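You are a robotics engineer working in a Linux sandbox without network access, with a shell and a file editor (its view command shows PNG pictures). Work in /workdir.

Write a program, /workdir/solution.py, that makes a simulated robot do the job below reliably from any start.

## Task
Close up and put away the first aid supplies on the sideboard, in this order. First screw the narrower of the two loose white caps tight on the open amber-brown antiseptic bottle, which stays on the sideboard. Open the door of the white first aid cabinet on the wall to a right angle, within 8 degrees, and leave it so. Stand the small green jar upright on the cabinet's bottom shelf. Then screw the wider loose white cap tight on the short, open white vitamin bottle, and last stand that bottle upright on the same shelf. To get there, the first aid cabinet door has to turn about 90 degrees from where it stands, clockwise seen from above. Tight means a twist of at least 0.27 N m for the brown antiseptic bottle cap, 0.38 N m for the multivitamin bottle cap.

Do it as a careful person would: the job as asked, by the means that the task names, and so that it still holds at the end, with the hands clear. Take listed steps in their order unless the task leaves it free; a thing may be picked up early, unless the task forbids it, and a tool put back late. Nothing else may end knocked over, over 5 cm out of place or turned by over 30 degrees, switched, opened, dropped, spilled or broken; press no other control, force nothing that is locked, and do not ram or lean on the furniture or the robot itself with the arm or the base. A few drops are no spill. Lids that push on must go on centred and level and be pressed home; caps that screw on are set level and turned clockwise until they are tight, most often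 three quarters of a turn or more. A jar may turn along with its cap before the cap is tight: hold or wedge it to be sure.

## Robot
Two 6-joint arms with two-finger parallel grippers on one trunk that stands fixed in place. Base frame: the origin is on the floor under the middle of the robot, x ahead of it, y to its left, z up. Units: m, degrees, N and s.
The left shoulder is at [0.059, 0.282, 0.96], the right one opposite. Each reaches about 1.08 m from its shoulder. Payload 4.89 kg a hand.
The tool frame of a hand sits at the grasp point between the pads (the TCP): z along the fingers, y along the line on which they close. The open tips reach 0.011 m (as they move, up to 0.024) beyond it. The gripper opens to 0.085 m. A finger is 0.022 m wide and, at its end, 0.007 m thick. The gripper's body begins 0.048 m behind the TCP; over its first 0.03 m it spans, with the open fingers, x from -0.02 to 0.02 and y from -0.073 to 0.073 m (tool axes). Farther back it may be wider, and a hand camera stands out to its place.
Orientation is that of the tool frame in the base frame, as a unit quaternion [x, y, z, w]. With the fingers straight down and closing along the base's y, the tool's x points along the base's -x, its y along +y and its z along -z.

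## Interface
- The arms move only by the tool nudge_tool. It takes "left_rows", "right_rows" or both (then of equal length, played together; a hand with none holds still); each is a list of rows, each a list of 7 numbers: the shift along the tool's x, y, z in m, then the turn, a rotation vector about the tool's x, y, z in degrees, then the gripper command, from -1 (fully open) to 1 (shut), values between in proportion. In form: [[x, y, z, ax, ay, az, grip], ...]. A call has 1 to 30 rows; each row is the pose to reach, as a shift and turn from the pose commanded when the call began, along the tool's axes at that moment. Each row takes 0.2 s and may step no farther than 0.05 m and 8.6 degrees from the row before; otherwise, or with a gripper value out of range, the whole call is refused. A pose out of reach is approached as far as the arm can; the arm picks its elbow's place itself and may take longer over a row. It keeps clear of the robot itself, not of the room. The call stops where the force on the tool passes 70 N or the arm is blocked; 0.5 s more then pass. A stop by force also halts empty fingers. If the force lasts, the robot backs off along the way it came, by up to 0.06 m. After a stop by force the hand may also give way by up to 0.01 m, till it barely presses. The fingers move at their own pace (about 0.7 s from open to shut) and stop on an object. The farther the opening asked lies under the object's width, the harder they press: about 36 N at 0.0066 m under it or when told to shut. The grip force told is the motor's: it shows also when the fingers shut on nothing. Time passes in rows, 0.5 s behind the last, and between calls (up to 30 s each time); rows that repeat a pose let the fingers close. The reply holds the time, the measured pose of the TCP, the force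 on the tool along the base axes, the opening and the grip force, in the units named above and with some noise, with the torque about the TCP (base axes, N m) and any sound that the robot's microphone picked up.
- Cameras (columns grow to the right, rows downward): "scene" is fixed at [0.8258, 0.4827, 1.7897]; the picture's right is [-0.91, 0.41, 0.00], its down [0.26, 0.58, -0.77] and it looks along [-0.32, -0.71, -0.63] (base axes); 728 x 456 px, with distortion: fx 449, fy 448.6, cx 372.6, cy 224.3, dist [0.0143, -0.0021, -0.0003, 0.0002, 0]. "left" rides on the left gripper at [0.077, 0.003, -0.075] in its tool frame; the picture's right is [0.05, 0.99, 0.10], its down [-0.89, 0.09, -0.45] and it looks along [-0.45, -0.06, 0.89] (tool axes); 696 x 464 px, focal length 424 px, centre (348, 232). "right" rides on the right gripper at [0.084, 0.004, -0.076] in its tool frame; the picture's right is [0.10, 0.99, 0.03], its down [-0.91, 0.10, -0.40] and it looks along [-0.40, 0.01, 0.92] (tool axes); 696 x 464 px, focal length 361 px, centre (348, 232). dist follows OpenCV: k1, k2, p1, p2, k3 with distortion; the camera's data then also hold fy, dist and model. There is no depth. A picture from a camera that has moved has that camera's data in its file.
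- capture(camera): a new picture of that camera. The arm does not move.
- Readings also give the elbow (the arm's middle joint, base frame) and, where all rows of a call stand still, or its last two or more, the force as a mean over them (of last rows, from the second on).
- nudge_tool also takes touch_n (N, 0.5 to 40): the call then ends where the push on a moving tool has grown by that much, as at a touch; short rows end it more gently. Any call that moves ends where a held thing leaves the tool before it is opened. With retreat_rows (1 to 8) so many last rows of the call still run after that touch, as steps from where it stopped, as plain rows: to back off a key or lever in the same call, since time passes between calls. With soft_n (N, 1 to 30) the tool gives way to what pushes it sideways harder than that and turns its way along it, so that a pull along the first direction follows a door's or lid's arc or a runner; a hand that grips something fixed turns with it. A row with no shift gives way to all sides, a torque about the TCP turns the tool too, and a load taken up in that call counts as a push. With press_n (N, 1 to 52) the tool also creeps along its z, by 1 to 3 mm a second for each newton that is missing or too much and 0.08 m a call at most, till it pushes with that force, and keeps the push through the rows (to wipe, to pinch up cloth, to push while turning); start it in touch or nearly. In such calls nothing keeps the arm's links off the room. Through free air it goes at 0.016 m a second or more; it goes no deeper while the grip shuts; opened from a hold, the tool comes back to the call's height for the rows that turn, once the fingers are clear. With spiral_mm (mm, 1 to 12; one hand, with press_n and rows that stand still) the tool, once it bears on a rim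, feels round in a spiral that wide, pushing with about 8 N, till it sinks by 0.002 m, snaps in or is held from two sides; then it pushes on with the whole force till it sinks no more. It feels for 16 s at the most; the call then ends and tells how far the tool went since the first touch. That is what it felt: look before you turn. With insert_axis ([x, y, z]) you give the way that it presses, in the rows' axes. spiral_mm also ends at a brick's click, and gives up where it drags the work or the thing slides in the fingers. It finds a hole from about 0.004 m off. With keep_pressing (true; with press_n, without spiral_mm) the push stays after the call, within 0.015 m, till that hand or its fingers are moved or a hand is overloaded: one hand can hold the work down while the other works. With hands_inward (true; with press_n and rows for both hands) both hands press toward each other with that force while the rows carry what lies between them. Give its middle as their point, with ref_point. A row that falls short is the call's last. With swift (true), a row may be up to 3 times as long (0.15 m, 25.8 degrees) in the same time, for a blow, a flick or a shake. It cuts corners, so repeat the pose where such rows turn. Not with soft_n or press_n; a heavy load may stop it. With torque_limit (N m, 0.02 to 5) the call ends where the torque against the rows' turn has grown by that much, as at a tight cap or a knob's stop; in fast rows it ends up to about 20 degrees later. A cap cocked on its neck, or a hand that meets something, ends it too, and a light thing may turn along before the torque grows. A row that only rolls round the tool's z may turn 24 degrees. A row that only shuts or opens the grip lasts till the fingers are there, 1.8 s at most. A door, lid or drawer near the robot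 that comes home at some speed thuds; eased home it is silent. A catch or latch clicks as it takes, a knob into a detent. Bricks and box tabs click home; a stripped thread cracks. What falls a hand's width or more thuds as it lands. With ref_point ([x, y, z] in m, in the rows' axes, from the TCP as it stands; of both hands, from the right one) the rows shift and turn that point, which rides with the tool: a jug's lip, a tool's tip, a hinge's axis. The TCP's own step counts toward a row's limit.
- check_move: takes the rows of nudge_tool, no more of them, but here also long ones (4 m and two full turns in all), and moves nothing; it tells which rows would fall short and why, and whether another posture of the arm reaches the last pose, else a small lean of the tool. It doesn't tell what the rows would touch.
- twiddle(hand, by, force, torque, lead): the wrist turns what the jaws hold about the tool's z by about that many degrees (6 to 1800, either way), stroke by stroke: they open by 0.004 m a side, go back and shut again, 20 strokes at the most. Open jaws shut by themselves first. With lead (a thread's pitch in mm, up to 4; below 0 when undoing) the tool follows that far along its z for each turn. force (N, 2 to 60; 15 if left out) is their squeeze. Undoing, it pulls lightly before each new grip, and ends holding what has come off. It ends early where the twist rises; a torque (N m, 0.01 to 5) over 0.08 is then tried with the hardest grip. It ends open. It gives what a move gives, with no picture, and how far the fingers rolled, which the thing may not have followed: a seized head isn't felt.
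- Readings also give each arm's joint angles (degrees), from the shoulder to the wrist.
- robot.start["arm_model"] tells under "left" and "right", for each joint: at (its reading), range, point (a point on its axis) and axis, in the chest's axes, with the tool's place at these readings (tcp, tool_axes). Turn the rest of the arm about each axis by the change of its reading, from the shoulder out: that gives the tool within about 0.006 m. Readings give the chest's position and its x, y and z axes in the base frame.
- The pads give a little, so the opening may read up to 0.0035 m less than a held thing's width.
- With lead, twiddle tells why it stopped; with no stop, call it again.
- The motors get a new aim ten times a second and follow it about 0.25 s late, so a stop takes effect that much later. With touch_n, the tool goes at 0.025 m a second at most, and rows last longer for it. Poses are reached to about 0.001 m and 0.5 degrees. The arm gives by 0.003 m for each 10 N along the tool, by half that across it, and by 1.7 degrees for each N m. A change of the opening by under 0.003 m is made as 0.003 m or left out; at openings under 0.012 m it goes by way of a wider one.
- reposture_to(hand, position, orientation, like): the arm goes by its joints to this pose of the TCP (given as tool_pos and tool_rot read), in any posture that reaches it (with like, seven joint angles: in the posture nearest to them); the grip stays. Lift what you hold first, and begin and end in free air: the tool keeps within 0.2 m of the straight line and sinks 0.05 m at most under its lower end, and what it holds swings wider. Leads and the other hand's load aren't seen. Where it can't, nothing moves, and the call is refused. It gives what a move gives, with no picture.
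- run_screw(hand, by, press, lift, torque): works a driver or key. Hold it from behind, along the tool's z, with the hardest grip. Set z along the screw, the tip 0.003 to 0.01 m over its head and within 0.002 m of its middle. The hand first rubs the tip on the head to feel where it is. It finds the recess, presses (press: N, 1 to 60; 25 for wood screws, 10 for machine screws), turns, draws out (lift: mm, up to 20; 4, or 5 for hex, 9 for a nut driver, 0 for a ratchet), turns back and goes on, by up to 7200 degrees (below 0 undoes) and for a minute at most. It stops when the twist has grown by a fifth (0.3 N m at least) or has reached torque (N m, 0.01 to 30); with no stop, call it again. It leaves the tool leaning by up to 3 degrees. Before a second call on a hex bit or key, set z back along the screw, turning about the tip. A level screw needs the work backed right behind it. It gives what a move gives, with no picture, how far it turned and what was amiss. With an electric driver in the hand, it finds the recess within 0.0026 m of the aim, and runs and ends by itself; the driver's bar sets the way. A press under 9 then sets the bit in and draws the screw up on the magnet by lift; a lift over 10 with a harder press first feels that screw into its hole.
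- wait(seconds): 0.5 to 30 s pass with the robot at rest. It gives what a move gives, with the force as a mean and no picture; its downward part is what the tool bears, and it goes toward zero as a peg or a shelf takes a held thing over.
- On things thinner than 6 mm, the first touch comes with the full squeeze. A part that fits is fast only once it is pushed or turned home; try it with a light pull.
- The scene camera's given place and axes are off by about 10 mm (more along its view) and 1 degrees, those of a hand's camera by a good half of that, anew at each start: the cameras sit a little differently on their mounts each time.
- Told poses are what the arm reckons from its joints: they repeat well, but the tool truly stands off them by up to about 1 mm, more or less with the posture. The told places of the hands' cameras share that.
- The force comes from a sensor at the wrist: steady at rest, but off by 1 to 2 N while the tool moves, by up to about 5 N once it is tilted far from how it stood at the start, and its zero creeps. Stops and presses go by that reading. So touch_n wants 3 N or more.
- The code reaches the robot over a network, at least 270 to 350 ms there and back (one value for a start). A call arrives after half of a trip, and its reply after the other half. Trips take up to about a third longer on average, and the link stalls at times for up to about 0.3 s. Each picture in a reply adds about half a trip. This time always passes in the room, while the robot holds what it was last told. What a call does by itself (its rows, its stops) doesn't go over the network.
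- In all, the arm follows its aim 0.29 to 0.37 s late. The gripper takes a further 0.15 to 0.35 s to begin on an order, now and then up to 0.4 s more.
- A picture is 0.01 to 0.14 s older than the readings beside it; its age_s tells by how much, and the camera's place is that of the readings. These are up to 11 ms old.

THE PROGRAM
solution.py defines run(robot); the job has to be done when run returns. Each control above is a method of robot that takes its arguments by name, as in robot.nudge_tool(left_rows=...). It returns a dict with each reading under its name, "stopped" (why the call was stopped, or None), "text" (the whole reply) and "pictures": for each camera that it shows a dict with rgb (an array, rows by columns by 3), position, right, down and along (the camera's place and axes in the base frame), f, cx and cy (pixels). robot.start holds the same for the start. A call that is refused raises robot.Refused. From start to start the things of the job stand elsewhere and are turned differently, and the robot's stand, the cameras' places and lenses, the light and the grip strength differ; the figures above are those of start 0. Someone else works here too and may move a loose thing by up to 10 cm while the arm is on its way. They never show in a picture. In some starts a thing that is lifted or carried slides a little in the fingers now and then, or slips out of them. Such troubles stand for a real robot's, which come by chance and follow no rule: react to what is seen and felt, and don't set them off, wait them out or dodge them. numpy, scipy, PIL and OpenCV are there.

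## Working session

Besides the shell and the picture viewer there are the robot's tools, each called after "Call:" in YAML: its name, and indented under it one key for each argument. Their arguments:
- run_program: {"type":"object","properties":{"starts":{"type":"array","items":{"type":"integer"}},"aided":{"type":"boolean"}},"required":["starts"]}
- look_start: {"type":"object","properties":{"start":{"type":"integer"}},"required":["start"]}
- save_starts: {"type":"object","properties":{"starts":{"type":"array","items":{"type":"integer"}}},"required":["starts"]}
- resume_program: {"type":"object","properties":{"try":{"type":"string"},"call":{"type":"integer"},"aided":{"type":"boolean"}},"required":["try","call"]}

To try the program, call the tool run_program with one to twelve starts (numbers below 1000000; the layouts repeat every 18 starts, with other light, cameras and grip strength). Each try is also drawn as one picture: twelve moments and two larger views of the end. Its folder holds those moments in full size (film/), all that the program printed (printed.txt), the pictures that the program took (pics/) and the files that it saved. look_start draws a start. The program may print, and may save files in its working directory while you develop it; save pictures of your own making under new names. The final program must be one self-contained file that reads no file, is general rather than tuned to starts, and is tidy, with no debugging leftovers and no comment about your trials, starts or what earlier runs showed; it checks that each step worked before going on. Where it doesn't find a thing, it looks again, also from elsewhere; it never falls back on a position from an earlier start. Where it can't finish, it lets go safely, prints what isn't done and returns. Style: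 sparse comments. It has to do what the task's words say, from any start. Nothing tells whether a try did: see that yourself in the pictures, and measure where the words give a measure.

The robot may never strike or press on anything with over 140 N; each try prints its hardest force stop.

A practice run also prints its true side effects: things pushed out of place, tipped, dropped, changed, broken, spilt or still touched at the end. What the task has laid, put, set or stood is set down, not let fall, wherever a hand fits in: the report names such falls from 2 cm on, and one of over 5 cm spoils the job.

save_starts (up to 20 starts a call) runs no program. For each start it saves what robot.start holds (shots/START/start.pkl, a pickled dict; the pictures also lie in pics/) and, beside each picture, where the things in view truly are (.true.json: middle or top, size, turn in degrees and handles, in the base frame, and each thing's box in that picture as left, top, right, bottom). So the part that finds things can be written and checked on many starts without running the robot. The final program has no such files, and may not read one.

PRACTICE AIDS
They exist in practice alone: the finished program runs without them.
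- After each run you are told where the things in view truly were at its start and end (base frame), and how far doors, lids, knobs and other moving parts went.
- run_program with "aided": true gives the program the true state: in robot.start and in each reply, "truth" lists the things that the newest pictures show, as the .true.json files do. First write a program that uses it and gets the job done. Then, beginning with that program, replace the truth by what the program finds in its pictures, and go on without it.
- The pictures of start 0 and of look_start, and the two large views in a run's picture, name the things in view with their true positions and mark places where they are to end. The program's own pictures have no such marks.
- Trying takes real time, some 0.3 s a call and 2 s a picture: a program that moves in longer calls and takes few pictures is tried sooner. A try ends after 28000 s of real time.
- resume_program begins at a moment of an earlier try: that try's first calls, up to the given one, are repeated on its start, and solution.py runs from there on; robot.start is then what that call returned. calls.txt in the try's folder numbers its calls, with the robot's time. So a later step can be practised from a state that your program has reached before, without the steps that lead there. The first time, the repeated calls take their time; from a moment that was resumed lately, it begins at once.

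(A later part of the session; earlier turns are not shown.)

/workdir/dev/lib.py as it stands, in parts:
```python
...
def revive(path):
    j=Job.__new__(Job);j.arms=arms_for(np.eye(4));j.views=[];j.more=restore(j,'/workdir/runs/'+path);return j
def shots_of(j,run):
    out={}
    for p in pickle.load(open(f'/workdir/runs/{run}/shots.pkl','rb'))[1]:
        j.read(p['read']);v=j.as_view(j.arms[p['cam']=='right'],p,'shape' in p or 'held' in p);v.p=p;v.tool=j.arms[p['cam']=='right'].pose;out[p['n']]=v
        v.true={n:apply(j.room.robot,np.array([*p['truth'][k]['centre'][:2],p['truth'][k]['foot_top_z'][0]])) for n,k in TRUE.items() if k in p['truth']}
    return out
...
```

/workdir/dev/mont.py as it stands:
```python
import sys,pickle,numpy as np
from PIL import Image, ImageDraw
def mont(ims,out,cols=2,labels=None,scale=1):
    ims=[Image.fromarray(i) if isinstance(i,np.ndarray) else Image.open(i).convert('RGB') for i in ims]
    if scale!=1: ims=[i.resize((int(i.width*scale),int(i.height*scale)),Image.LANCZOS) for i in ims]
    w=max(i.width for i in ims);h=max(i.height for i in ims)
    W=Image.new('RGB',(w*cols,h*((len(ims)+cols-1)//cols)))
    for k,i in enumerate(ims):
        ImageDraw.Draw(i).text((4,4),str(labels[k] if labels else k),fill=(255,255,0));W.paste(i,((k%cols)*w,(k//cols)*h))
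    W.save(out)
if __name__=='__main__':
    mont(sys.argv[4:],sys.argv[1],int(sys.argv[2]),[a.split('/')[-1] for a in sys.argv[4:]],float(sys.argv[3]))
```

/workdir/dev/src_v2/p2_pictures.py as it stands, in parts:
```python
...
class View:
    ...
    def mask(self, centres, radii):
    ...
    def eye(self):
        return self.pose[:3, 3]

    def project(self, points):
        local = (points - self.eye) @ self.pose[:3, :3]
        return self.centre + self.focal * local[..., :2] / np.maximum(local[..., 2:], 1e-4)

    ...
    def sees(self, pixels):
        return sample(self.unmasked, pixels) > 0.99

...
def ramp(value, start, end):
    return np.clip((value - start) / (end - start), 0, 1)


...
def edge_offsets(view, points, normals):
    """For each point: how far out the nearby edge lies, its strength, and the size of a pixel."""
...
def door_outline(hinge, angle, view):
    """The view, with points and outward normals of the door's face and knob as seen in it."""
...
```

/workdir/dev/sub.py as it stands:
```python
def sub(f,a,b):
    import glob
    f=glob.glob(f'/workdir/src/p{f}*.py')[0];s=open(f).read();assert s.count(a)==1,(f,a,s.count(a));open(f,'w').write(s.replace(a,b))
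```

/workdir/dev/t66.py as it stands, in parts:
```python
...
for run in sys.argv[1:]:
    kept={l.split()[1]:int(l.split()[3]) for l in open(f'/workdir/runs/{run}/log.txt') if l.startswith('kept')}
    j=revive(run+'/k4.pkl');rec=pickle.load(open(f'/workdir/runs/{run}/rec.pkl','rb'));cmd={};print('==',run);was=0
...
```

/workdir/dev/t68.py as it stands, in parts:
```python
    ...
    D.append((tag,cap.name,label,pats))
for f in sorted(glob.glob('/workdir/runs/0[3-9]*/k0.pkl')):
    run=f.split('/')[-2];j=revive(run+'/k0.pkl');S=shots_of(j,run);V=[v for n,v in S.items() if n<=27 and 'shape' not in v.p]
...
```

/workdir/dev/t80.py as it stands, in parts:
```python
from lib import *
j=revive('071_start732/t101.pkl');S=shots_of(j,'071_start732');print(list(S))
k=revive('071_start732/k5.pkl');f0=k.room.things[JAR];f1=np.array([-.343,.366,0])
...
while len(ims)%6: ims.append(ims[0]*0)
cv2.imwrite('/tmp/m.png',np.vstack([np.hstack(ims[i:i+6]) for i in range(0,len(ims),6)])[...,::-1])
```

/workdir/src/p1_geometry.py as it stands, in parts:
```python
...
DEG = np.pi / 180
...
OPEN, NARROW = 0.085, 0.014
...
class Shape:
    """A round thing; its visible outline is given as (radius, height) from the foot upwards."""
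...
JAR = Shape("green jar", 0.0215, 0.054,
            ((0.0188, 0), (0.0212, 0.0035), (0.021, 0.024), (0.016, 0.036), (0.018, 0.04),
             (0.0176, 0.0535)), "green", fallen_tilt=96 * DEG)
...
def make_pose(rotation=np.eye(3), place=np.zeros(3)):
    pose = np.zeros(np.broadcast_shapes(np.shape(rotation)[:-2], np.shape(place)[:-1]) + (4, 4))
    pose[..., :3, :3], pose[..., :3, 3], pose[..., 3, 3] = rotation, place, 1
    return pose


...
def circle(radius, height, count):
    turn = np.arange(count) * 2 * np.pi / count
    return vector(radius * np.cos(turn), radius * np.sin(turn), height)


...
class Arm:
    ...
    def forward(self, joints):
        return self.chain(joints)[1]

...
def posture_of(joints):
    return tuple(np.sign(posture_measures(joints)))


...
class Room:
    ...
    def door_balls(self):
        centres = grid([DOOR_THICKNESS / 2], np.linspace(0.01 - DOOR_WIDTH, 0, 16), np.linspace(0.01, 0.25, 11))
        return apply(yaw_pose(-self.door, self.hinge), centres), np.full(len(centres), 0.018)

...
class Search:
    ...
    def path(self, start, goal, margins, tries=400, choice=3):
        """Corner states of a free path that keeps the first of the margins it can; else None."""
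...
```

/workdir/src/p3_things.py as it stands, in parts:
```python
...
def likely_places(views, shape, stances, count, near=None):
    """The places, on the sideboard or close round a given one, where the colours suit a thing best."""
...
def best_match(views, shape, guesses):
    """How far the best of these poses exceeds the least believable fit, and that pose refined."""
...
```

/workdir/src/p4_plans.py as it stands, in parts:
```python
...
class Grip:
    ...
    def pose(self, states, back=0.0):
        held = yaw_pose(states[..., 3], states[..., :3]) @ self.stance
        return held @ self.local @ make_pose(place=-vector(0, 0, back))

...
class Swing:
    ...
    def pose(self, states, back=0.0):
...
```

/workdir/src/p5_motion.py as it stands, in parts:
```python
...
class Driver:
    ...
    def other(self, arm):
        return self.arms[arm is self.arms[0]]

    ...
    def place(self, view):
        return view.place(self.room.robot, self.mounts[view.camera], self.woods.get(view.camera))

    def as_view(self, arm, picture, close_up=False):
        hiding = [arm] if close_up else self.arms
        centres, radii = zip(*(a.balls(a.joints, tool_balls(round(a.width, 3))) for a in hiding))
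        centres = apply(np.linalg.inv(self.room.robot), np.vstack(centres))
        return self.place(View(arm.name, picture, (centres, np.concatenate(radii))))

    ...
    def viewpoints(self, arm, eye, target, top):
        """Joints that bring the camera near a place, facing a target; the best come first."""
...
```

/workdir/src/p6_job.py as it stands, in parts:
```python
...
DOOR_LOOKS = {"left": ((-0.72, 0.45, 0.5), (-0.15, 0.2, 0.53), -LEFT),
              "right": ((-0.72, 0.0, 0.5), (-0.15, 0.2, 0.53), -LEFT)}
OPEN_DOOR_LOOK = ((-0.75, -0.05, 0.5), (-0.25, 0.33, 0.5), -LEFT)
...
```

```bash
cd /workdir && grep -n -E "angle|swing|TROUBLE|things" runs/071_start727/log.txt | cut -c1-200; cd dev; python3 t64.py 071 2>&1 | tail -14
```

```text
1:things [('gree', [-279, 380, 0]), ('anti', [-123, 304, 0]), ('narr', [-185, 150, 0]), ('vita', [-370, 56, 0]), ('wide', [-303, 152, 0])]
32:swing right (1, 1) False [[0.0, 0.0], [29.0, 14.0]]
33:TROUBLE # 112 the door's outline is unclear
35:angle 29.0 [-0.47 -0.06 0.53]
36:things [('gree', [-278, 380, 0]), ('anti', [-123, 304, 0]), ('vita', [-370, 56, 0]), ('wide', [-303, 152, 0])]
38:angle 29.2 [-0.88 0.24 0.56]
39:swing right (-1, 1) True [[29.0, -49.0], [91.0, 14.0]]
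40:TROUBLE # 166 the door's outline is unclear
42:angle 91.0 [-0.76 -0.06 0.43]
43:things [('gree', [-279, 380, 0]), ('anti', [-123, 303, 0]), ('vita', [-370, 56, 0]), ('wide', [-303, 151, 0])]
45:angle 91.0 [-0.81 -0.07 0.42]
81:angle 91.0 [-0.77 -0.11 0.45]
071 0 91 a22 s-32 F1,-4,7 T-0.8 dr1 | a46 s-5 F2,-5,8 T-0.8 dr1 | a69 s23 F0,-4,7 T-0.9 dr1 | a91 s54 F0,-4,7 T-0.8 dr1
071 3 37 a22 s-0 F4,-1,-5 T0.1 dr1 | a46 s3 F5,-3,-7 T-0.2 dr2 | a70 s38 F4,-3,-4 T-0.3 dr2 | a91 s69 F-3,-3,-5 T-0.1 dr1
071 4 79 a19 s0 F2,-1,0 T-0.0 dr0 | a44 s0 F2,-2,5 T-0.0 dr1 | a68 s8 F1,-2,7 T-0.4 dr2 | a91 s41 F0,-3,10 T-0.4 dr2
071 6 60 a30 s-0 F4,-0,2 T-0.1 dr1 | a57 s34 F-7,-4,-2 T-0.5 dr0
071 7 45 a29 s13 F2,-2,-3 T-0.6 dr1
071 9 68 a22 s-1 F-1,1,-2 T-0.6 dr0 | a46 s-0 F3,3,-2 T0.1 dr0 | a70 s16 F2,1,-4 T-0.4 dr0 | a91 s48 F-1,-1,-4 T-1.1 dr-1
071 10 45 a30 s1 F9,1,0 T-0.1 dr2 | a57 s41 F10,-1,-1 T-0.1 dr2
071 11 81 a22 s-0 F6,0,4 T-0.0 dr2 | a46 s-0 F6,-2,-0 T-0.0 dr2 | a70 s23 F3,-4,0 T-0.7 dr0 | a91 s54 F-3,-4,1 T-0.2 dr-2
071 12 96 a22 s-1 F-3,-8,-3 T-1.1 dr1 | a46 s-0 F-2,-5,-2 T-0.3 dr1 | a69 s16 F-8,-6,2 T-1.1 dr0 | a90 s48 F-8,-2,4 T-0.7 dr-1
071 7 35 a29 s13 F2,-3,2 T-0.1 dr0
a63 s12 F39,-3,4 T-1.7 dr11
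```

```bash
cd /workdir/dev && cat t64.py; sed -n 236,260p ../src/p2_pictures.py; cat > t81.py <<'EOF'
from lib import *
j=revive('071_start727/t166.pkl');S=shots_of(j,'071_start727');print(list(S))
ims=[]
ns=list(S);pick=[112,ns[ns.index(112)+1],166,ns[ns.index(166)+1]]
for n in pick:
    v=S[n];a=(29 if n<150 else 91)*DEG
    _,pts,nr=door_outline(j.room.hinge,a,v);pts,nr=pts[:120],nr[:120]
    off,st,px=edge_offsets(v,pts,nr);ag=ramp(np.nan_to_num(st),.03,.1)*(np.abs(off)<2.5*px)
    print(n,v.eye.round(2),ag.sum(),np.isfinite(st).sum(),[(round(ag[k:k+40].sum()),np.isfinite(st[k:k+40]).sum()) for k in (0,40,80)])
    im=v.rgb.copy()
    for p,g,s in zip(v.project(pts),ag,st):
        if np.isfinite(p).all(): cv2.circle(im,tuple(np.rint(p).astype(int).tolist()),1,(0,0,255) if np.isnan(s) else (int(255*(1-g)),int(255*g),0),-1)
    ims.append(im)
cv2.imwrite('/tmp/m.png',np.vstack([np.hstack(ims[:2]),np.hstack(ims[2:])])[...,::-1])
EOF
python3 t81.py
```

```text
from lib import *
runs=sorted(os.path.basename(os.path.dirname(f)) for f in glob.glob('/workdir/runs/0[3-9]*/k4.pkl'))
if sys.argv[1:]: runs=[r for r in runs if r.startswith(tuple(sys.argv[1:]))]
KNOB=KNOB+.005*AHEAD
def line(j,a,o):
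    j.read(o);H=j.room.hinge;k=apply(a.pose,np.array([0,0,.015]))-H;r=unit(k*(1,1,0));t=np.cross(r,UP)
    ang=wrapped(np.arctan2(KNOB[1],KNOB[0])-np.arctan2(k[1],k[0]));sl=wrapped(np.arctan2(a.pose[1,2],a.pose[0,2])+ang)
    return f'a{ang/DEG:.0f} s{sl/DEG:.0f} F{a.force@r:.0f},{a.force@t:.0f},{a.force[2]:.0f} T{a.torque[2]:.1f} dr{(np.hypot(*k[:2])-np.hypot(*KNOB[:2]))*1e3:.0f}'
for run in runs:
    R='/workdir/runs/'+run
    kept={l.split()[1]:int(l.split()[3]) for l in open(R+'/log.txt') if l.startswith('kept')}
    j=revive(run+'/k4.pkl');rec=pickle.load(open(R+'/rec.pkl','rb'));out=[]
    for n in sorted(rec):
        k,args,o=rec[n]
        if kept.get('k3',0)<n<=kept['k4']:
            for a in j.arms:
                if a.name+'_rows' in args and o[a.name+'_finger_force']>10 and len(args[a.name+'_rows'])>1: out.append(line(j,a,o));ff=o[a.name+'_finger_force']
    print(run[:3],int(run.split('start')[1])%18,round(ff),' | '.join(out))
j=revive('066_start612/k4.pkl');print(line(j,j.arms[1],pickle.load(open('/workdir/runs/067_start612/s.pkl','rb'))))
    def score(tries):
        moved = apply(yaw_pose(tries[:, :1], vector(tries[:, 1:2], tries[:, 2:], level)), outline)
        return sum(edge_score(v, moved, normals) @ weights for v in views)

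    yaw, x, y = scan(score, np.zeros(3), ((0.09, 0.06, 0), 0.003), ((0, 0, 0.07), 0.002),
                     ((0.004, 0.003, 0.003), 0.001))
    return yaw_pose(yaw, (x, y, level))


def door_outline(hinge, angle, view):
    """The view, with points and outward normals of the door's face and knob as seen in it."""
    pose = yaw_pose(-angle, hinge)
    eye = apply(np.linalg.inv(pose), view.eye)
    face = DOOR_THICKNESS * (eye[0] > 0)
    across, high = np.linspace(-DOOR_WIDTH + 0.01, -0.01, 40), np.linspace(0.01, DOOR_HEIGHT - 0.01, 40)
    points = np.vstack([vector(face, across, 0), vector(face, across, DOOR_HEIGHT),
                        vector(face, -DOOR_WIDTH, high), vector(face, 0, high)])
    tangents = np.repeat([-LEFT, LEFT, UP, -UP], 40, 0) * -np.sign(eye[0])
    normals = unit(np.cross(tangents, eye - points))
    if eye[0] < 0:
        aside = unit(np.cross(eye - KNOB, UP))
        rim = circle(1, 0, 60)[:, :2] @ [aside, unit(np.cross(eye - KNOB, aside))]
        points, normals = np.vstack([points, KNOB + KNOB_RADIUS * rim]), np.vstack([normals, rim])
    return view, apply(pose, points), normals @ pose[:3, :3].T

[3, 5, 7, 9, 11, 16, 18, 20, 22, 25, 29, 37, 45, 50, 55, 61, 91, 99, 112, 119, 124, 126, 128, 130, 137, 140, 142, 145, 150, 166, 171, 175, 177, 180, 182, 187, 189, 191, 193, 198, 201, 206, 216, 221, 231, 236, 241, 246, 252, 275, 286, 290]
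112 [-0.38 -0.01  0.45] 10.0 27 [(0, np.int64(12)), (0, np.int64(3)), (10, np.int64(12))]
119 [-0.47 -0.06  0.53] 90.77838 109 [(39, np.int64(40)), (29, np.int64(33)), (23, np.int64(36))]
166 [-0.68 -0.19  0.54] 3.0 3 [(1, np.int64(1)), (0, np.int64(0)), (2, np.int64(2))]
171 [-0.76 -0.06  0.43] 56.0 56 [(40, np.int64(40)), (0, np.int64(0)), (16, np.int64(16))]
```

View /tmp/m.png

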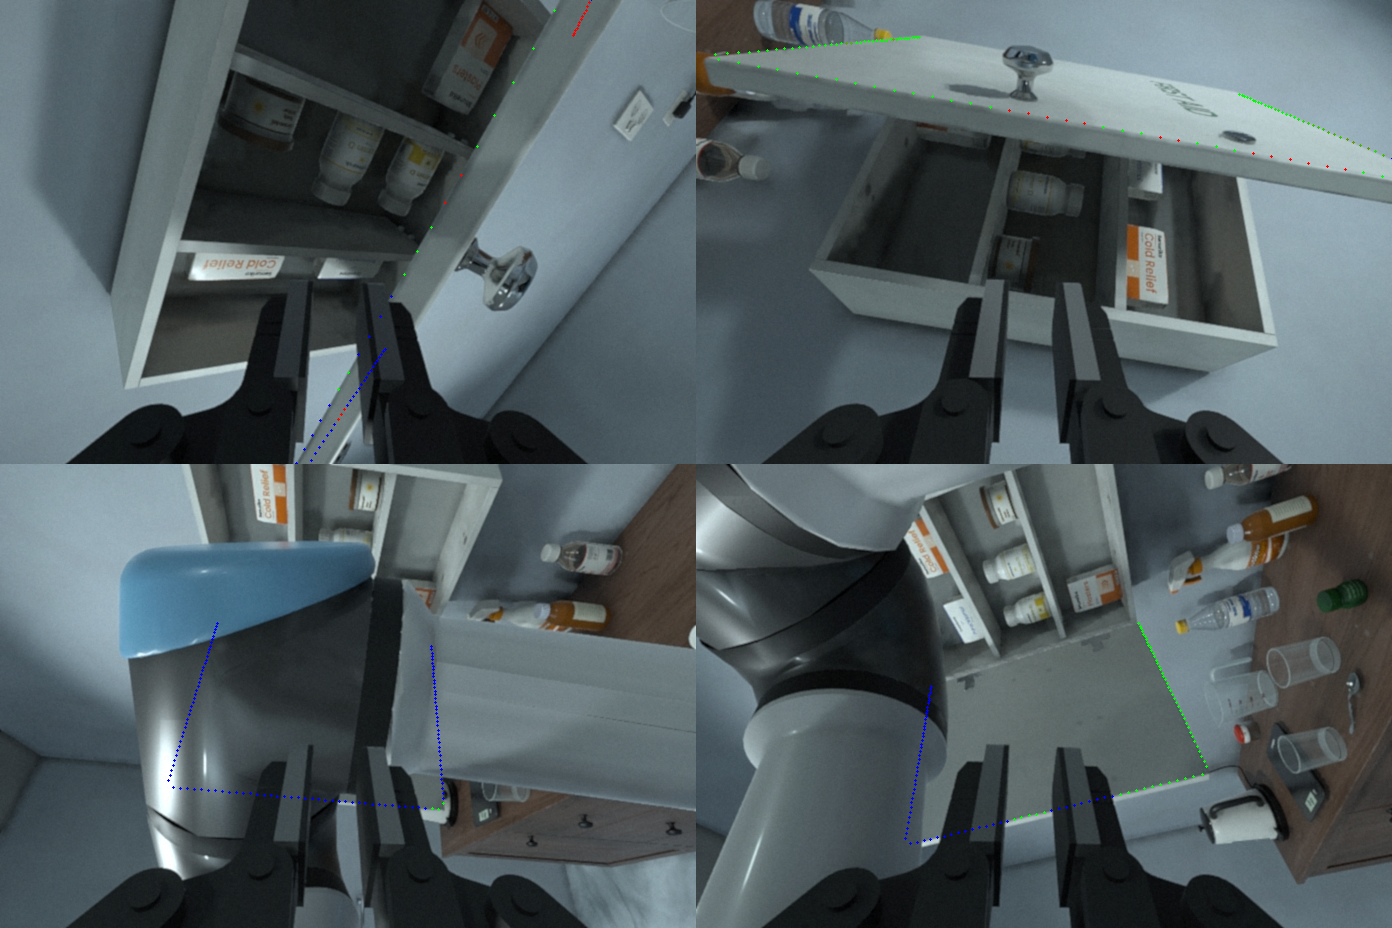

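```bash
cd /workdir && cat src/p5*.py; sed -n 376,425p src/p1_geometry.py
```

```text
# ---------------------------------------------------------------- robot control

class Driver:
    """Moves the arms and takes pictures, in terms of the room frame."""

    def __init__(self, robot):
        self.robot, start = robot, robot.start
        self.arms = [Arm(name, np.add(start["chest position"], start["arm_model"][name]["point"][0]))
                     for name in ("left", "right")]
        self.room = Room(np.eye(4))
        self.mounts, self.woods = {arm.name: np.eye(4) for arm in self.arms}, {}
        self.read(start)
        self.views = [self.as_view(arm, start["pictures"][arm.name]) for arm in self.arms]
        self.lenses = {arm.name: np.linalg.inv(arm.pose) @ view.pose
                       for arm, view in zip(self.arms, self.views)}
        for arm in self.arms:
            arm.aim = arm.pose

    def read(self, reply):
        for arm in self.arms:
            told = {key: np.array(reply[f"{arm.name}_{key}"], float)
                    for key in ("tool_pos", "tool_rot", "force", "torque", "width", "joint angles")}
            arm.pose = self.room.robot @ make_pose(Rotation.from_quat(told["tool_rot"]).as_matrix(),
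                                                   told["tool_pos"])
            arm.joints, arm.width = np.delete(told["joint angles"], 2) * DEG, float(told["width"])
            arm.force = self.room.robot[:3, :3] @ reply.get(f"{arm.name}_mean force", told["force"])
            arm.torque = self.room.robot[:3, :3] @ told["torque"]
        return reply

    def move_frame(self, origin):
        """Put the room frame at a pose that is given in the present room frame."""
        change = np.linalg.inv(origin)
        self.room = replace(self.room, robot=change @ self.room.robot)
        for arm in self.arms:
            arm.base, arm.pose, arm.aim = change @ arm.base, change @ arm.pose, change @ arm.aim
        for view in self.views:
            self.place(view)

    def other(self, arm):
        return self.arms[arm is self.arms[0]]

    def space(self, arm, width):
        other = self.other(arm)
        return Space(arm, self.room, width, other.balls(other.joints, tool_balls(round(other.width, 3))))

    def place(self, view):
        return view.place(self.room.robot, self.mounts[view.camera], self.woods.get(view.camera))

    def as_view(self, arm, picture, close_up=False):
        hiding = [arm] if close_up else self.arms
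        centres, radii = zip(*(a.balls(a.joints, tool_balls(round(a.width, 3))) for a in hiding))
        centres = apply(np.linalg.inv(self.room.robot), np.vstack(centres))
        return self.place(View(arm.name, picture, (centres, np.concatenate(radii))))

    def capture(self, arm, close_up=False):
        return self.as_view(arm, self.robot.capture(camera=arm.name)["pictures"][arm.name], close_up)

    def play(self, arm, poses, **options):
        """Send poses as rows. Tells whether a stop that the options ask for ended the move."""
        grip = float(np.clip(1 - 2 * arm.opening / OPEN, -1, 1))
        for part in np.array_split(np.array(poses), -(-len(poses) // 30)):
            origin, steps = arm.aim, np.linalg.inv(arm.aim) @ part
            turns = Rotation.from_matrix(steps[:, :3, :3]).as_rotvec(degrees=True)
            rows = np.column_stack([steps[:, :3, 3], unwound(turns), np.full(len(part), grip)])
            reply = self.read(self.robot.nudge_tool(**{f"{arm.name}_rows": rows.tolist()}, **options))
            short = any("out of reach" in key for key in reply)
            arrived = arm.anchored or np.allclose(arm.pose, part[-1], 0, (0.008, 0.008, 0.008, 0.0012))
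            arm.aim = part[-1] if arrived and not reply["stopped"] else arm.pose
            if short:
                raise Trouble(f"the {arm.name} arm fell short of its aim")
            if reply["stopped"] and options:
                return True
            if reply["stopped"]:
                if "blocked" in reply["stopped"]:
                    self.retreat(arm, np.array([origin, *part]))
                raise Trouble(reply["stopped"])
        return False

    def retreat(self, arm, poses):
        """Take a blocked arm a little way back along the poses by which it came."""
        reached = np.abs(poses - arm.pose).sum((1, 2)).argmin()
        self.line(arm, poses[max(reached - 2, 0)], touch_n=20)

    def reposture(self, arm, joints):
        pose = np.linalg.inv(self.room.robot) @ arm.forward(joints)
        try:
            self.read(self.robot.reposture_to(
                hand=arm.name, position=pose[:3, 3].tolist(), like=np.insert(joints / DEG, 2, 0).tolist(),
                orientation=Rotation.from_matrix(pose[:3, :3]).as_quat().tolist()))
        except self.robot.Refused:
            return False
        arm.aim = arm.pose
        return True

    def set_opening(self, arm, opening):
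        if opening != arm.opening:
            arm.opening = opening
            self.play(arm, [arm.aim])

    def follow(self, arm, joints, space=None, detours=3):
        """Go through rows of joints and come to rest; singularities are crossed by the joints.

        Where the arm takes another posture on the way, a new way is sought through `space`.
        """
        joints = np.vstack([joints, joints[-1], joints[-1]])
        singular = (np.abs(posture_measures(np.vstack([arm.joints, joints]))) < 0.95).any(-1)
        for jump, run in itertools.groupby(zip(singular[:-1] | singular[1:], joints), lambda row: row[0]):
            run = np.array([row for _, row in run])
            done = self.reposture(arm, run[-1]) if jump else not self.play(arm, arm.forward(run))
            if not done or np.abs(arm.joints - run[-1]).max() > 16 * DEG:
                if space is None or not detours:
                    raise Trouble(f"the {arm.name} arm does not take the posture planned")
                if not done:
                    self.follow(arm, free_rows(space, elbow_room(space)), space, detours - 1)
                return self.follow(arm, free_rows(space, joints[-1]), space, detours - 1)
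        arm.aim = arm.pose

    def travel(self, arm, joints, opening):
        """Take the empty hand to these joints by a free way."""
        space = self.space(arm, opening)
        rows = free_rows(space, joints)
        arm.opening = opening
        self.follow(arm, rows, space)

    def line(self, arm, *goals, **options):
        return self.play(arm, np.vstack([blend(a, b, eased(row_count(np.array([a, b]), 0.4)))
                                         for a, b in zip((arm.aim, *goals), goals)]), **options)

    def back_off(self, arm, poses, margin=0.008):
        """Go along a straight run of poses as far as the way is free."""
        gaps = self.space(arm, arm.opening).clearance(arm.inverse(poses, posture_of(arm.joints)))
        free = np.logical_and.accumulate(gaps[1:] > max(min(gaps[0], margin) - 0.004, -0.03))
        if free.any():
            self.line(arm, poses[free.sum()])

    def creep(self, arm, goal, **options):
        count = int(np.linalg.norm(goal[:3, 3] - arm.aim[:3, 3]) / 0.0015) + 1
        return self.play(arm, blend(arm.aim, goal, np.linspace(0, 1, count + 1)[1:]), **options)

    def viewpoints(self, arm, eye, target, top):
        """Joints that bring the camera near a place, facing a target; the best come first."""
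        count = 2500
        spread = np.linspace(0, 1, count)[:, None] ** 2
        eyes = eye + spread * (RANDOM.normal(size=(count, 3)) * (0.12, 0.12, 0.05)
                               + 0.5 * RANDOM.random((count, 1)) * (arm.base[:3, 3] - eye) * (1, 1, 0))
        along = unit(target - eyes)
        right = unit(np.cross(along, top))
        roll = RANDOM.normal(size=count) * 0.9
        lens = make_pose(np.stack([right, np.cross(along, right), along], -1), eyes) @ yaw_pose(roll)
        past_fingers = small_pose([0, 0, 0, -7 * DEG, 0, 0])
        joints = arm.inverse(lens @ past_fingers @ np.linalg.inv(self.lenses[arm.name]), posture_of(arm.joints))
        links = arm.balls(joints, WRIST_END_BALLS)[0] - eyes[:, None]
        in_picture = ramp(np.sum(unit(links) * along[:, None], -1).max(1), 0.7, 0.95)
        cost = (np.linalg.norm(eyes - eye, axis=1) + 0.04 * np.abs(roll) + 0.5 * in_picture
                + 0.01 * np.linalg.norm(joints - arm.joints, axis=1))
        free = self.space(arm, NARROW).clearance(joints) > 0.03
        if self.room.door:
            sight_lines = np.linspace(eyes, 0.2 * eyes + 0.8 * target, 20)
            free &= self.room.door_distance(sight_lines, self.room.door).min(0) > 0.02
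        return joints[free][np.argsort(cost[free])]

    def look(self, arm, eye, target, top):
        """A picture from about that place, with its upper edge towards `top`; None if out of reach."""
        for joints in self.viewpoints(arm, np.array(eye), np.array(target), np.array(top))[:60:20]:
            with suppress(NoWay):
                self.travel(arm, joints, NARROW)
                return self.capture(arm)
        return None

    def park(self, arm):
        if np.abs(arm.joints - arm.rest).max() > 8 * DEG:
            self.travel(arm, arm.rest, NARROW)


def unwound(turns):
    """Rotation vectors in degrees that run on smoothly past a half turn."""
    turns = turns.copy()
    for k in range(1, len(turns)):
        around = turns[k] - 360 * unit(turns[k])
        if np.linalg.norm(around - turns[k - 1]) < np.linalg.norm(turns[k] - turns[k - 1]):
            turns[k] = around
    return turns


def paced(arm, path, to_joints=np.asarray, pace=1.0):
    """Rows of joints along the corner states of a path, slowing down at each corner."""
    rows = []
    for a, b in zip(path, path[1:]):
        fine = to_joints(np.linspace(a, b, 30))
        if np.isnan(fine).any():
            raise Trouble(f"the way leaves the {arm.name} arm's reach")
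        count = row_count(arm.forward(fine), pace, 29 * np.abs(np.diff(fine, axis=0)).max())
        rows.extend(to_joints(a + (b - a) * eased(count)[:, None]))
    return np.reshape(rows, (-1, 6))


def free_rows(space, goal):
    """Rows of joints along a free way to a goal, slower where the way is narrow."""
    path = joint_path(space, space.arm.joints, goal)
    if path is None:
        raise NoWay(f"the {space.arm.name} arm finds no free way")
    legs, fastest = list(zip(path, path[1:])), 1 if space.load is None else 0.6
    gaps = [space.clearance(np.linspace(*leg, 20)[2:-2]).min() for leg in legs]
    return np.vstack([paced(space.arm, leg, pace=np.interp(gap, (0.018, 0.034), (0.5, fastest)))
                      for leg, gap in zip(legs, gaps)])


def elbow_room(space):
    """Joints near the present ones, and in the same posture, at which the arm stands freest."""
    tries = space.arm.joints + 0.35 * RANDOM.normal(size=(300, 6))
    usable = within_limits(tries) & (posture_measures(tries) * posture_of(space.arm.joints) > 1.5).all(-1)
    return tries[np.argmax(space.clearance(tries) + usable)]


def eased(count):
    speed = np.minimum(np.minimum(np.arange(count) + 1, np.arange(count)[::-1] + 0.4), 3)
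    return np.cumsum(speed) / speed.sum()


def row_count(poses, pace, joint_sweep=0.0):
    steps = np.linalg.inv(poses[:-1]) @ poses[1:]
    way = len(steps) * np.linalg.norm(steps[:, :3, 3], axis=1).max()
    turn = len(steps) * Rotation.from_matrix(steps[:, :3, :3]).magnitude().max()
    return int(max(way / 0.04, max(turn, joint_sweep) / (7.5 * DEG)) / pace) + 4


def blend(a, b, shares):
    turn = Rotation.from_matrix(a[:3, :3].T @ b[:3, :3]).as_rotvec()
    return make_pose(a[:3, :3] @ Rotation.from_rotvec(np.outer(shares, turn)).as_matrix(),
                     a[:3, 3] + np.outer(shares, b[:3, 3] - a[:3, 3]))


def resting_joints(arm, other, room):
    """A folded posture well away from the sideboard, the door's swing and the other arm's work."""
    joints = grid(np.arange(-150, 151, 10), [-45, -30], [70, 100], [0], [90], [0]) * DEG
    joints[:, 3] = joints[:, 1] + joints[:, 2]
    joints = joints[posture_measures(joints)[:, 1] > 1.5]
    centres, radii = arm.balls(joints, tool_balls(NARROW))
    lane = np.vstack([np.linspace(other.base[:3, 3], (-0.4, y, 0), 12) for y in (0, 0.45)])
    apart = np.minimum(np.linalg.norm(centres[..., None, :2] - lane[:, :2], axis=-1).min(-1) - 0.15,
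                       box_distance(centres, (-0.52, -0.05, -9), (0, 0.55, 9))) - radii
    facing = arm.plane(joints[:, 0])[0] @ unit(((-0.2, 0.3, 0) - arm.base[:3, 3]) * (1, 1, 0))
    score = (np.minimum(apart, 0.2).mean(1) + np.minimum(apart[:, 3:].min(1), 0.15) + 0.01 * facing
             + 20 * np.minimum(Space(arm, room, NARROW, None).clearance(joints), 0.04))
    return joints[score.argmax()]
@dataclass(frozen=True)
class Space:
    """The room as one arm meets it.

    `low` is for hands whose grip keeps them off the sideboard; a load may tilt as far as `lean`.
    """
    arm: Arm
    room: Room
    width: float
    other: tuple
    load: np.ndarray = None
    low: bool = False
    lean: float = np.pi

    def clearance(self, joints, door=None):
        """Least gap for each row of joints, -1 for NaN. With door angles, the knob is held."""
        gaps = np.full(joints.shape[:-1], -1.0)
        valid = np.isfinite(joints).all(-1)
        angles = np.broadcast_to(self.room.door if door is None else door, valid.shape)[valid]
        joints = joints[valid]
        parts = [self.gaps(joints[k:k + 400], angles[k:k + 400, None], door is None)
                 for k in range(0, len(joints), 400)]
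        gaps[valid] = np.concatenate(parts or [[]])
        return gaps

    def gaps(self, joints, door, knob):
        own = tool_balls(self.width)
        on_tool = own if self.load is None else np.vstack([own, self.load])
        centres, radii = self.arm.balls(joints, on_tool)
        gap = box_distance(centres, (-TABLE_DEPTH, 0, -9), (0, TABLE_LENGTH, 0))
        if self.low:
            lowest = np.full(len(on_tool), 0.003)
            lowest[:len(own)] = np.where(own[:, 2] > -0.02, 0.003, own[:, 3] + 0.002)
            gap[:, len(LINK_BALLS):] += gap[:, len(LINK_BALLS):] > lowest
        gap = np.minimum.reduce([gap, self.room.fixed_distance(centres), self.room.loose_distance(centres),
                                 self.room.trunk_distance(centres) - 0.006])
        if self.room.hinge is not None:
            gap = np.minimum(gap, self.room.door_distance(centres, door, knob))
        gap[:, :len(LINK_BALLS)] -= 0.005
        if self.other is not None:
            near = box_distance(centres, self.other[0].min(0), self.other[0].max(0)) < 0.14 + radii
            hands = (np.nonzero(near)[1] >= len(LINK_BALLS))[:, None]
            apart = cdist(centres[near], self.other[0]) - self.other[1]
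            apart[:, len(LINK_BALLS):] += GUARD * hands
            gap[near] = np.minimum(gap[near], apart.min(-1) - GUARD - 0.002)
        least = (gap - radii).min(-1)
        if self.load is not None:
            axis = unit(centres[:, -1] - centres[:, -1 - LOAD_RING])
            least = np.minimum(least, 0.3 * (self.lean - np.arccos(np.clip(axis[:, 2], -1, 1))))
        upper, fore = len(UPPER_BALLS), len(UPPER_BALLS) + len(FOREARM_BALLS)
```

```bash
cd /workdir/dev && cat > t82.py <<'EOF'
from lib import *
UJ=replace(JAR, outline=tuple((r, JAR.height - z) for r, z in JAR.outline[::-1]), fallen_tilt=np.pi - JAR.fallen_tilt)
def test(run,state,lo,hi):
    j=revive(f'{run}/{state}.pkl');S=shots_of(j,run)
    V=[j.place(v).mask(*j.room.door_balls()) for n,v in S.items() if lo<n<=hi and v.pose[2,2]<-.4]
    out=[]
    for sh in (JAR,UJ):
        pl=likely_places(V,sh,[np.eye(4)],12);e,p=best_match(V,sh,[make_pose(place=x) for x in pl]);out.append((round(float(e),2),None if p is None else (p[:2,3]*1e3).round().tolist()))
    return len(V),out
print(test('071_start732','t101',108,128))
runs=sorted(os.path.basename(os.path.dirname(f)) for f in glob.glob('/workdir/runs/0[3-9]*/k0.pkl'))
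D=[]
for run in runs:
    kept={l.split()[1]:int(l.split()[3]) for l in open(f'/workdir/runs/{run}/log.txt') if l.startswith('kept')}
    n,o=test(run,'k0',0,kept['k0']);D.append((o[0][0],o[1][0]))
D=np.array(D);print(len(D),D.min(0),D.max(0),np.sort(D[:,0]-D[:,1])[:8])
EOF
time python3 t82.py
```

```text
(8, [(0.04, [-342.0, 367.0]), (0.25, [-344.0, 366.0])])
52 [0.3  0.04] [0.43 0.15] [0.2  0.21 0.22 0.23 0.24 0.25 0.25 0.26]
real	2m2.977s
user	1m55.821s
sys	0m3.930s
```

```bash
cd /workdir/dev && cat > t83.py <<'EOF'
from lib import *
import re
runs=sorted(os.path.basename(os.path.dirname(f)) for f in glob.glob('/workdir/runs/0[3-9]*/k9.pkl') if os.path.exists(os.path.dirname(f)+'/k0.pkl'))
R=[]
for run in runs:
    j=revive(run+'/k9.pkl');S=shots_of(j,run)
    for l in open(f'/workdir/runs/{run}/log.txt'):
        if l.startswith('angle'):
            x=[float(t) for t in re.findall(r'-?\d+\.?\d*',l)];a,eye=x[0],x[-3:]
            v=min(S.values(),key=lambda v:np.linalg.norm(v.eye-eye))
            if np.linalg.norm(v.eye-eye)>.02: continue
            _,pts,nr=door_outline(j.room.hinge,a*DEG,v);off,st,px=edge_offsets(v,pts[:120],nr[:120]);ag=ramp(np.nan_to_num(st),.03,.1)*(np.abs(off)<2.5*px)
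            R.append((round(float(ag.sum())),int(np.isfinite(st).sum()),a,int(run.split('start')[1])%18))
print(len(R),sorted(R)[:14]);print(sorted(R,key=lambda r:r[0]/(r[1]+10))[:8])
EOF
time python3 t83.py
```

```text
134 [(2, 103, 91.2, 10), (4, 106, 91.0, 10), (5, 106, 91.2, 10), (5, 120, 58.7, 6), (7, 120, 57.9, 10), (10, 120, 58.5, 10), (12, 120, 58.5, 6), (13, 13, 29.1, 7), (14, 120, 58.3, 6), (15, 16, 91.8, 7), (19, 21, 91.4, 7), (27, 32, 92.8, 7), (28, 32, 29.0, 7), (36, 50, 94.2, 0)]
[(2, 103, 91.2, 10), (4, 106, 91.0, 10), (5, 120, 58.7, 6), (5, 106, 91.2, 10), (7, 120, 57.9, 10), (10, 120, 58.5, 10), (12, 120, 58.5, 6), (14, 120, 58.3, 6)]
real	0m13.641s
user	0m12.444s
sys	0m1.135s
```

```bash
cd /workdir/dev && cp -r ../src /workdir/dev/src_071 && cat > e_a.py <<'EOF'
from sub import sub
sub(1,'''NARROW_CAP = Shape("narrow cap"''','''UPTURNED_JAR = replace(JAR, outline=tuple((radius, JAR.height - z) for radius, z in JAR.outline[::-1]),
                       fallen_tilt=np.pi - JAR.fallen_tilt)
NARROW_CAP = Shape("narrow cap"''')
sub(3,'''def find_thing(views, shape, near=None):
    """Foot of a thing that stands upright on the sideboard or close to a place; None if not seen."""
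    places = likely_places(views, shape, [np.eye(4)], 12, near)
    excess, pose = best_match(views, shape, [make_pose(place=place) for place in places])
    return pose[:3, 3] if excess > 0 else None
''','''def upright_guesses(views, shape, near=None):
    return [make_pose(place=place) for place in likely_places(views, shape, [np.eye(4)], 12, near)]


def find_thing(views, shape, near=None):
    """Foot of a thing that stands upright on the sideboard or close to a place; None if not seen."""
    excess, pose = best_match(views, shape, upright_guesses(views, shape, near))
    return pose[:3, 3] if excess > 0 else None


def jar_stance(views):
    """The jar's shape, upright or standing on its lid, that fits better."""
    return max(JAR, UPTURNED_JAR, key=lambda shape: best_match(views, shape, upright_guesses(views, shape))[0])
''')
sub(3,'''    upright = [make_pose(place=place) for place in likely_places(views, shape, [np.eye(4)], 12)]
''','')
sub(3,'''best_match(views, shape, upright + lying)''','''best_match(views, shape, upright_guesses(views, shape) + lying)''')
EOF
python3 e_a.py; cat > t84.py <<'EOF'
from lib import *
for run,state in (('071_start727','t112'),('071_start727','t166'),('071_start745','k4'),('071_start745','k8'),('071_start720','k4'),('071_start720','k8')):
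    j=revive(f'{run}/{state}.pkl');S=shots_of(j,run);p=list(S.values())[-1].p
    for ai in (1,0):
        j=revive(f'{run}/{state}.pkl');arm=j.arms[ai];o=j.other(arm);o.joints=o.rest
        look=OPEN_DOOR_LOOK if j.room.door>45*DEG else DOOR_LOOKS['right'];out=[]
        for _ in range(4):
            q=j.viewpoints(arm,*map(np.array,look))
            if not len(q): out.append(None);continue
            q=q[0];lens=arm.forward(q)@j.lenses[arm.name];L=np.linalg.inv(j.room.robot)@lens
            pic=dict([v.p for v in S.values() if v.camera==arm.name][0]);pic.update(position=L[:3,3],right=L[:3,0],down=L[:3,1],along=L[:3,2])
            was=arm.joints;arm.joints=q;arm.width=NARROW;v=j.as_view(arm,pic);arm.joints=was
            _,pts,_=door_outline(j.room.hinge,j.room.door,v);out.append((int(v.sees(v.project(pts[:120])).sum()),v.eye.round(2).tolist()))
        print(run,state,round(j.room.door/DEG),arm.name,posture_of(arm.joints),out)
EOF
python3 t84.py
```

```text
071_start727 t112 29 right (np.float64(1.0), np.float64(1.0)) [(35, [-0.51, -0.1, 0.47]), (26, [-0.41, -0.06, 0.56]), (120, [-0.43, -0.17, 0.46]), (106, [-0.38, -0.09, 0.5])]
071_start727 t112 29 left (np.float64(1.0), np.float64(1.0)) [(120, [-0.86, 0.24, 0.45]), (120, [-0.88, 0.22, 0.5]), (120, [-0.87, 0.22, 0.53]), (120, [-0.87, 0.22, 0.56])]
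071_start727 t166 91 right (np.float64(-1.0), np.float64(1.0)) [(0, [-0.77, -0.26, 0.52]), (78, [-0.39, -0.13, 0.51]), (41, [-0.48, -0.16, 0.52]), (52, [-0.65, -0.14, 0.57])]
071_start727 t166 91 left (np.float64(1.0), np.float64(1.0)) [(103, [-0.75, 0.18, 0.49]), (107, [-0.74, 0.16, 0.47]), (105, [-0.75, 0.14, 0.48]), (109, [-0.75, 0.13, 0.47])]
071_start745 k4 92 right (np.float64(1.0), np.float64(1.0)) [(86, [-0.76, -0.06, 0.36]), (55, [-0.77, -0.11, 0.49]), (39, [-0.6, 0.18, 0.5]), (42, [-0.51, 0.07, 0.47])]
071_start745 k4 92 left (np.float64(1.0), np.float64(1.0)) [(83, [-0.78, 0.12, 0.5]), (92, [-0.79, 0.11, 0.48]), (84, [-0.76, 0.14, 0.51]), (108, [-0.76, 0.16, 0.49])]
071_start745 k8 92 right (np.float64(1.0), np.float64(1.0)) [(45, [-0.75, -0.12, 0.45]), (95, [-0.79, -0.06, 0.32]), (57, [-0.8, -0.08, 0.44]), (50, [-0.75, -0.1, 0.47])]
071_start745 k8 92 left (np.float64(1.0), np.float64(1.0)) [(95, [-0.76, 0.13, 0.48]), (96, [-0.72, 0.14, 0.48]), (106, [-0.78, 0.16, 0.5]), (107, [-0.78, 0.14, 0.44])]
071_start720 k4 91 right (np.float64(-1.0), np.float64(-1.0)) [(102, [-0.74, -0.05, 0.5]), (103, [-0.74, -0.05, 0.5]), (103, [-0.74, -0.05, 0.5]), (100, [-0.74, -0.05, 0.5])]
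071_start720 k4 91 left (np.float64(1.0), np.float64(1.0)) [(100, [-0.74, 0.09, 0.5]), (98, [-0.73, 0.09, 0.48]), (109, [-0.77, 0.09, 0.47]), (109, [-0.76, 0.09, 0.51])]
071_start720 k8 91 right (np.float64(-1.0), np.float64(1.0)) [(72, [-0.6, 0.11, 0.52]), (74, [-0.61, 0.08, 0.51]), (72, [-0.63, 0.08, 0.48]), (52, [-0.56, 0.16, 0.54])]
071_start720 k8 91 left (np.float64(1.0), np.float64(1.0)) [(108, [-0.75, 0.09, 0.48]), (109, [-0.75, 0.09, 0.48]), (99, [-0.74, 0.09, 0.5]), (109, [-0.74, 0.09, 0.46])]
```

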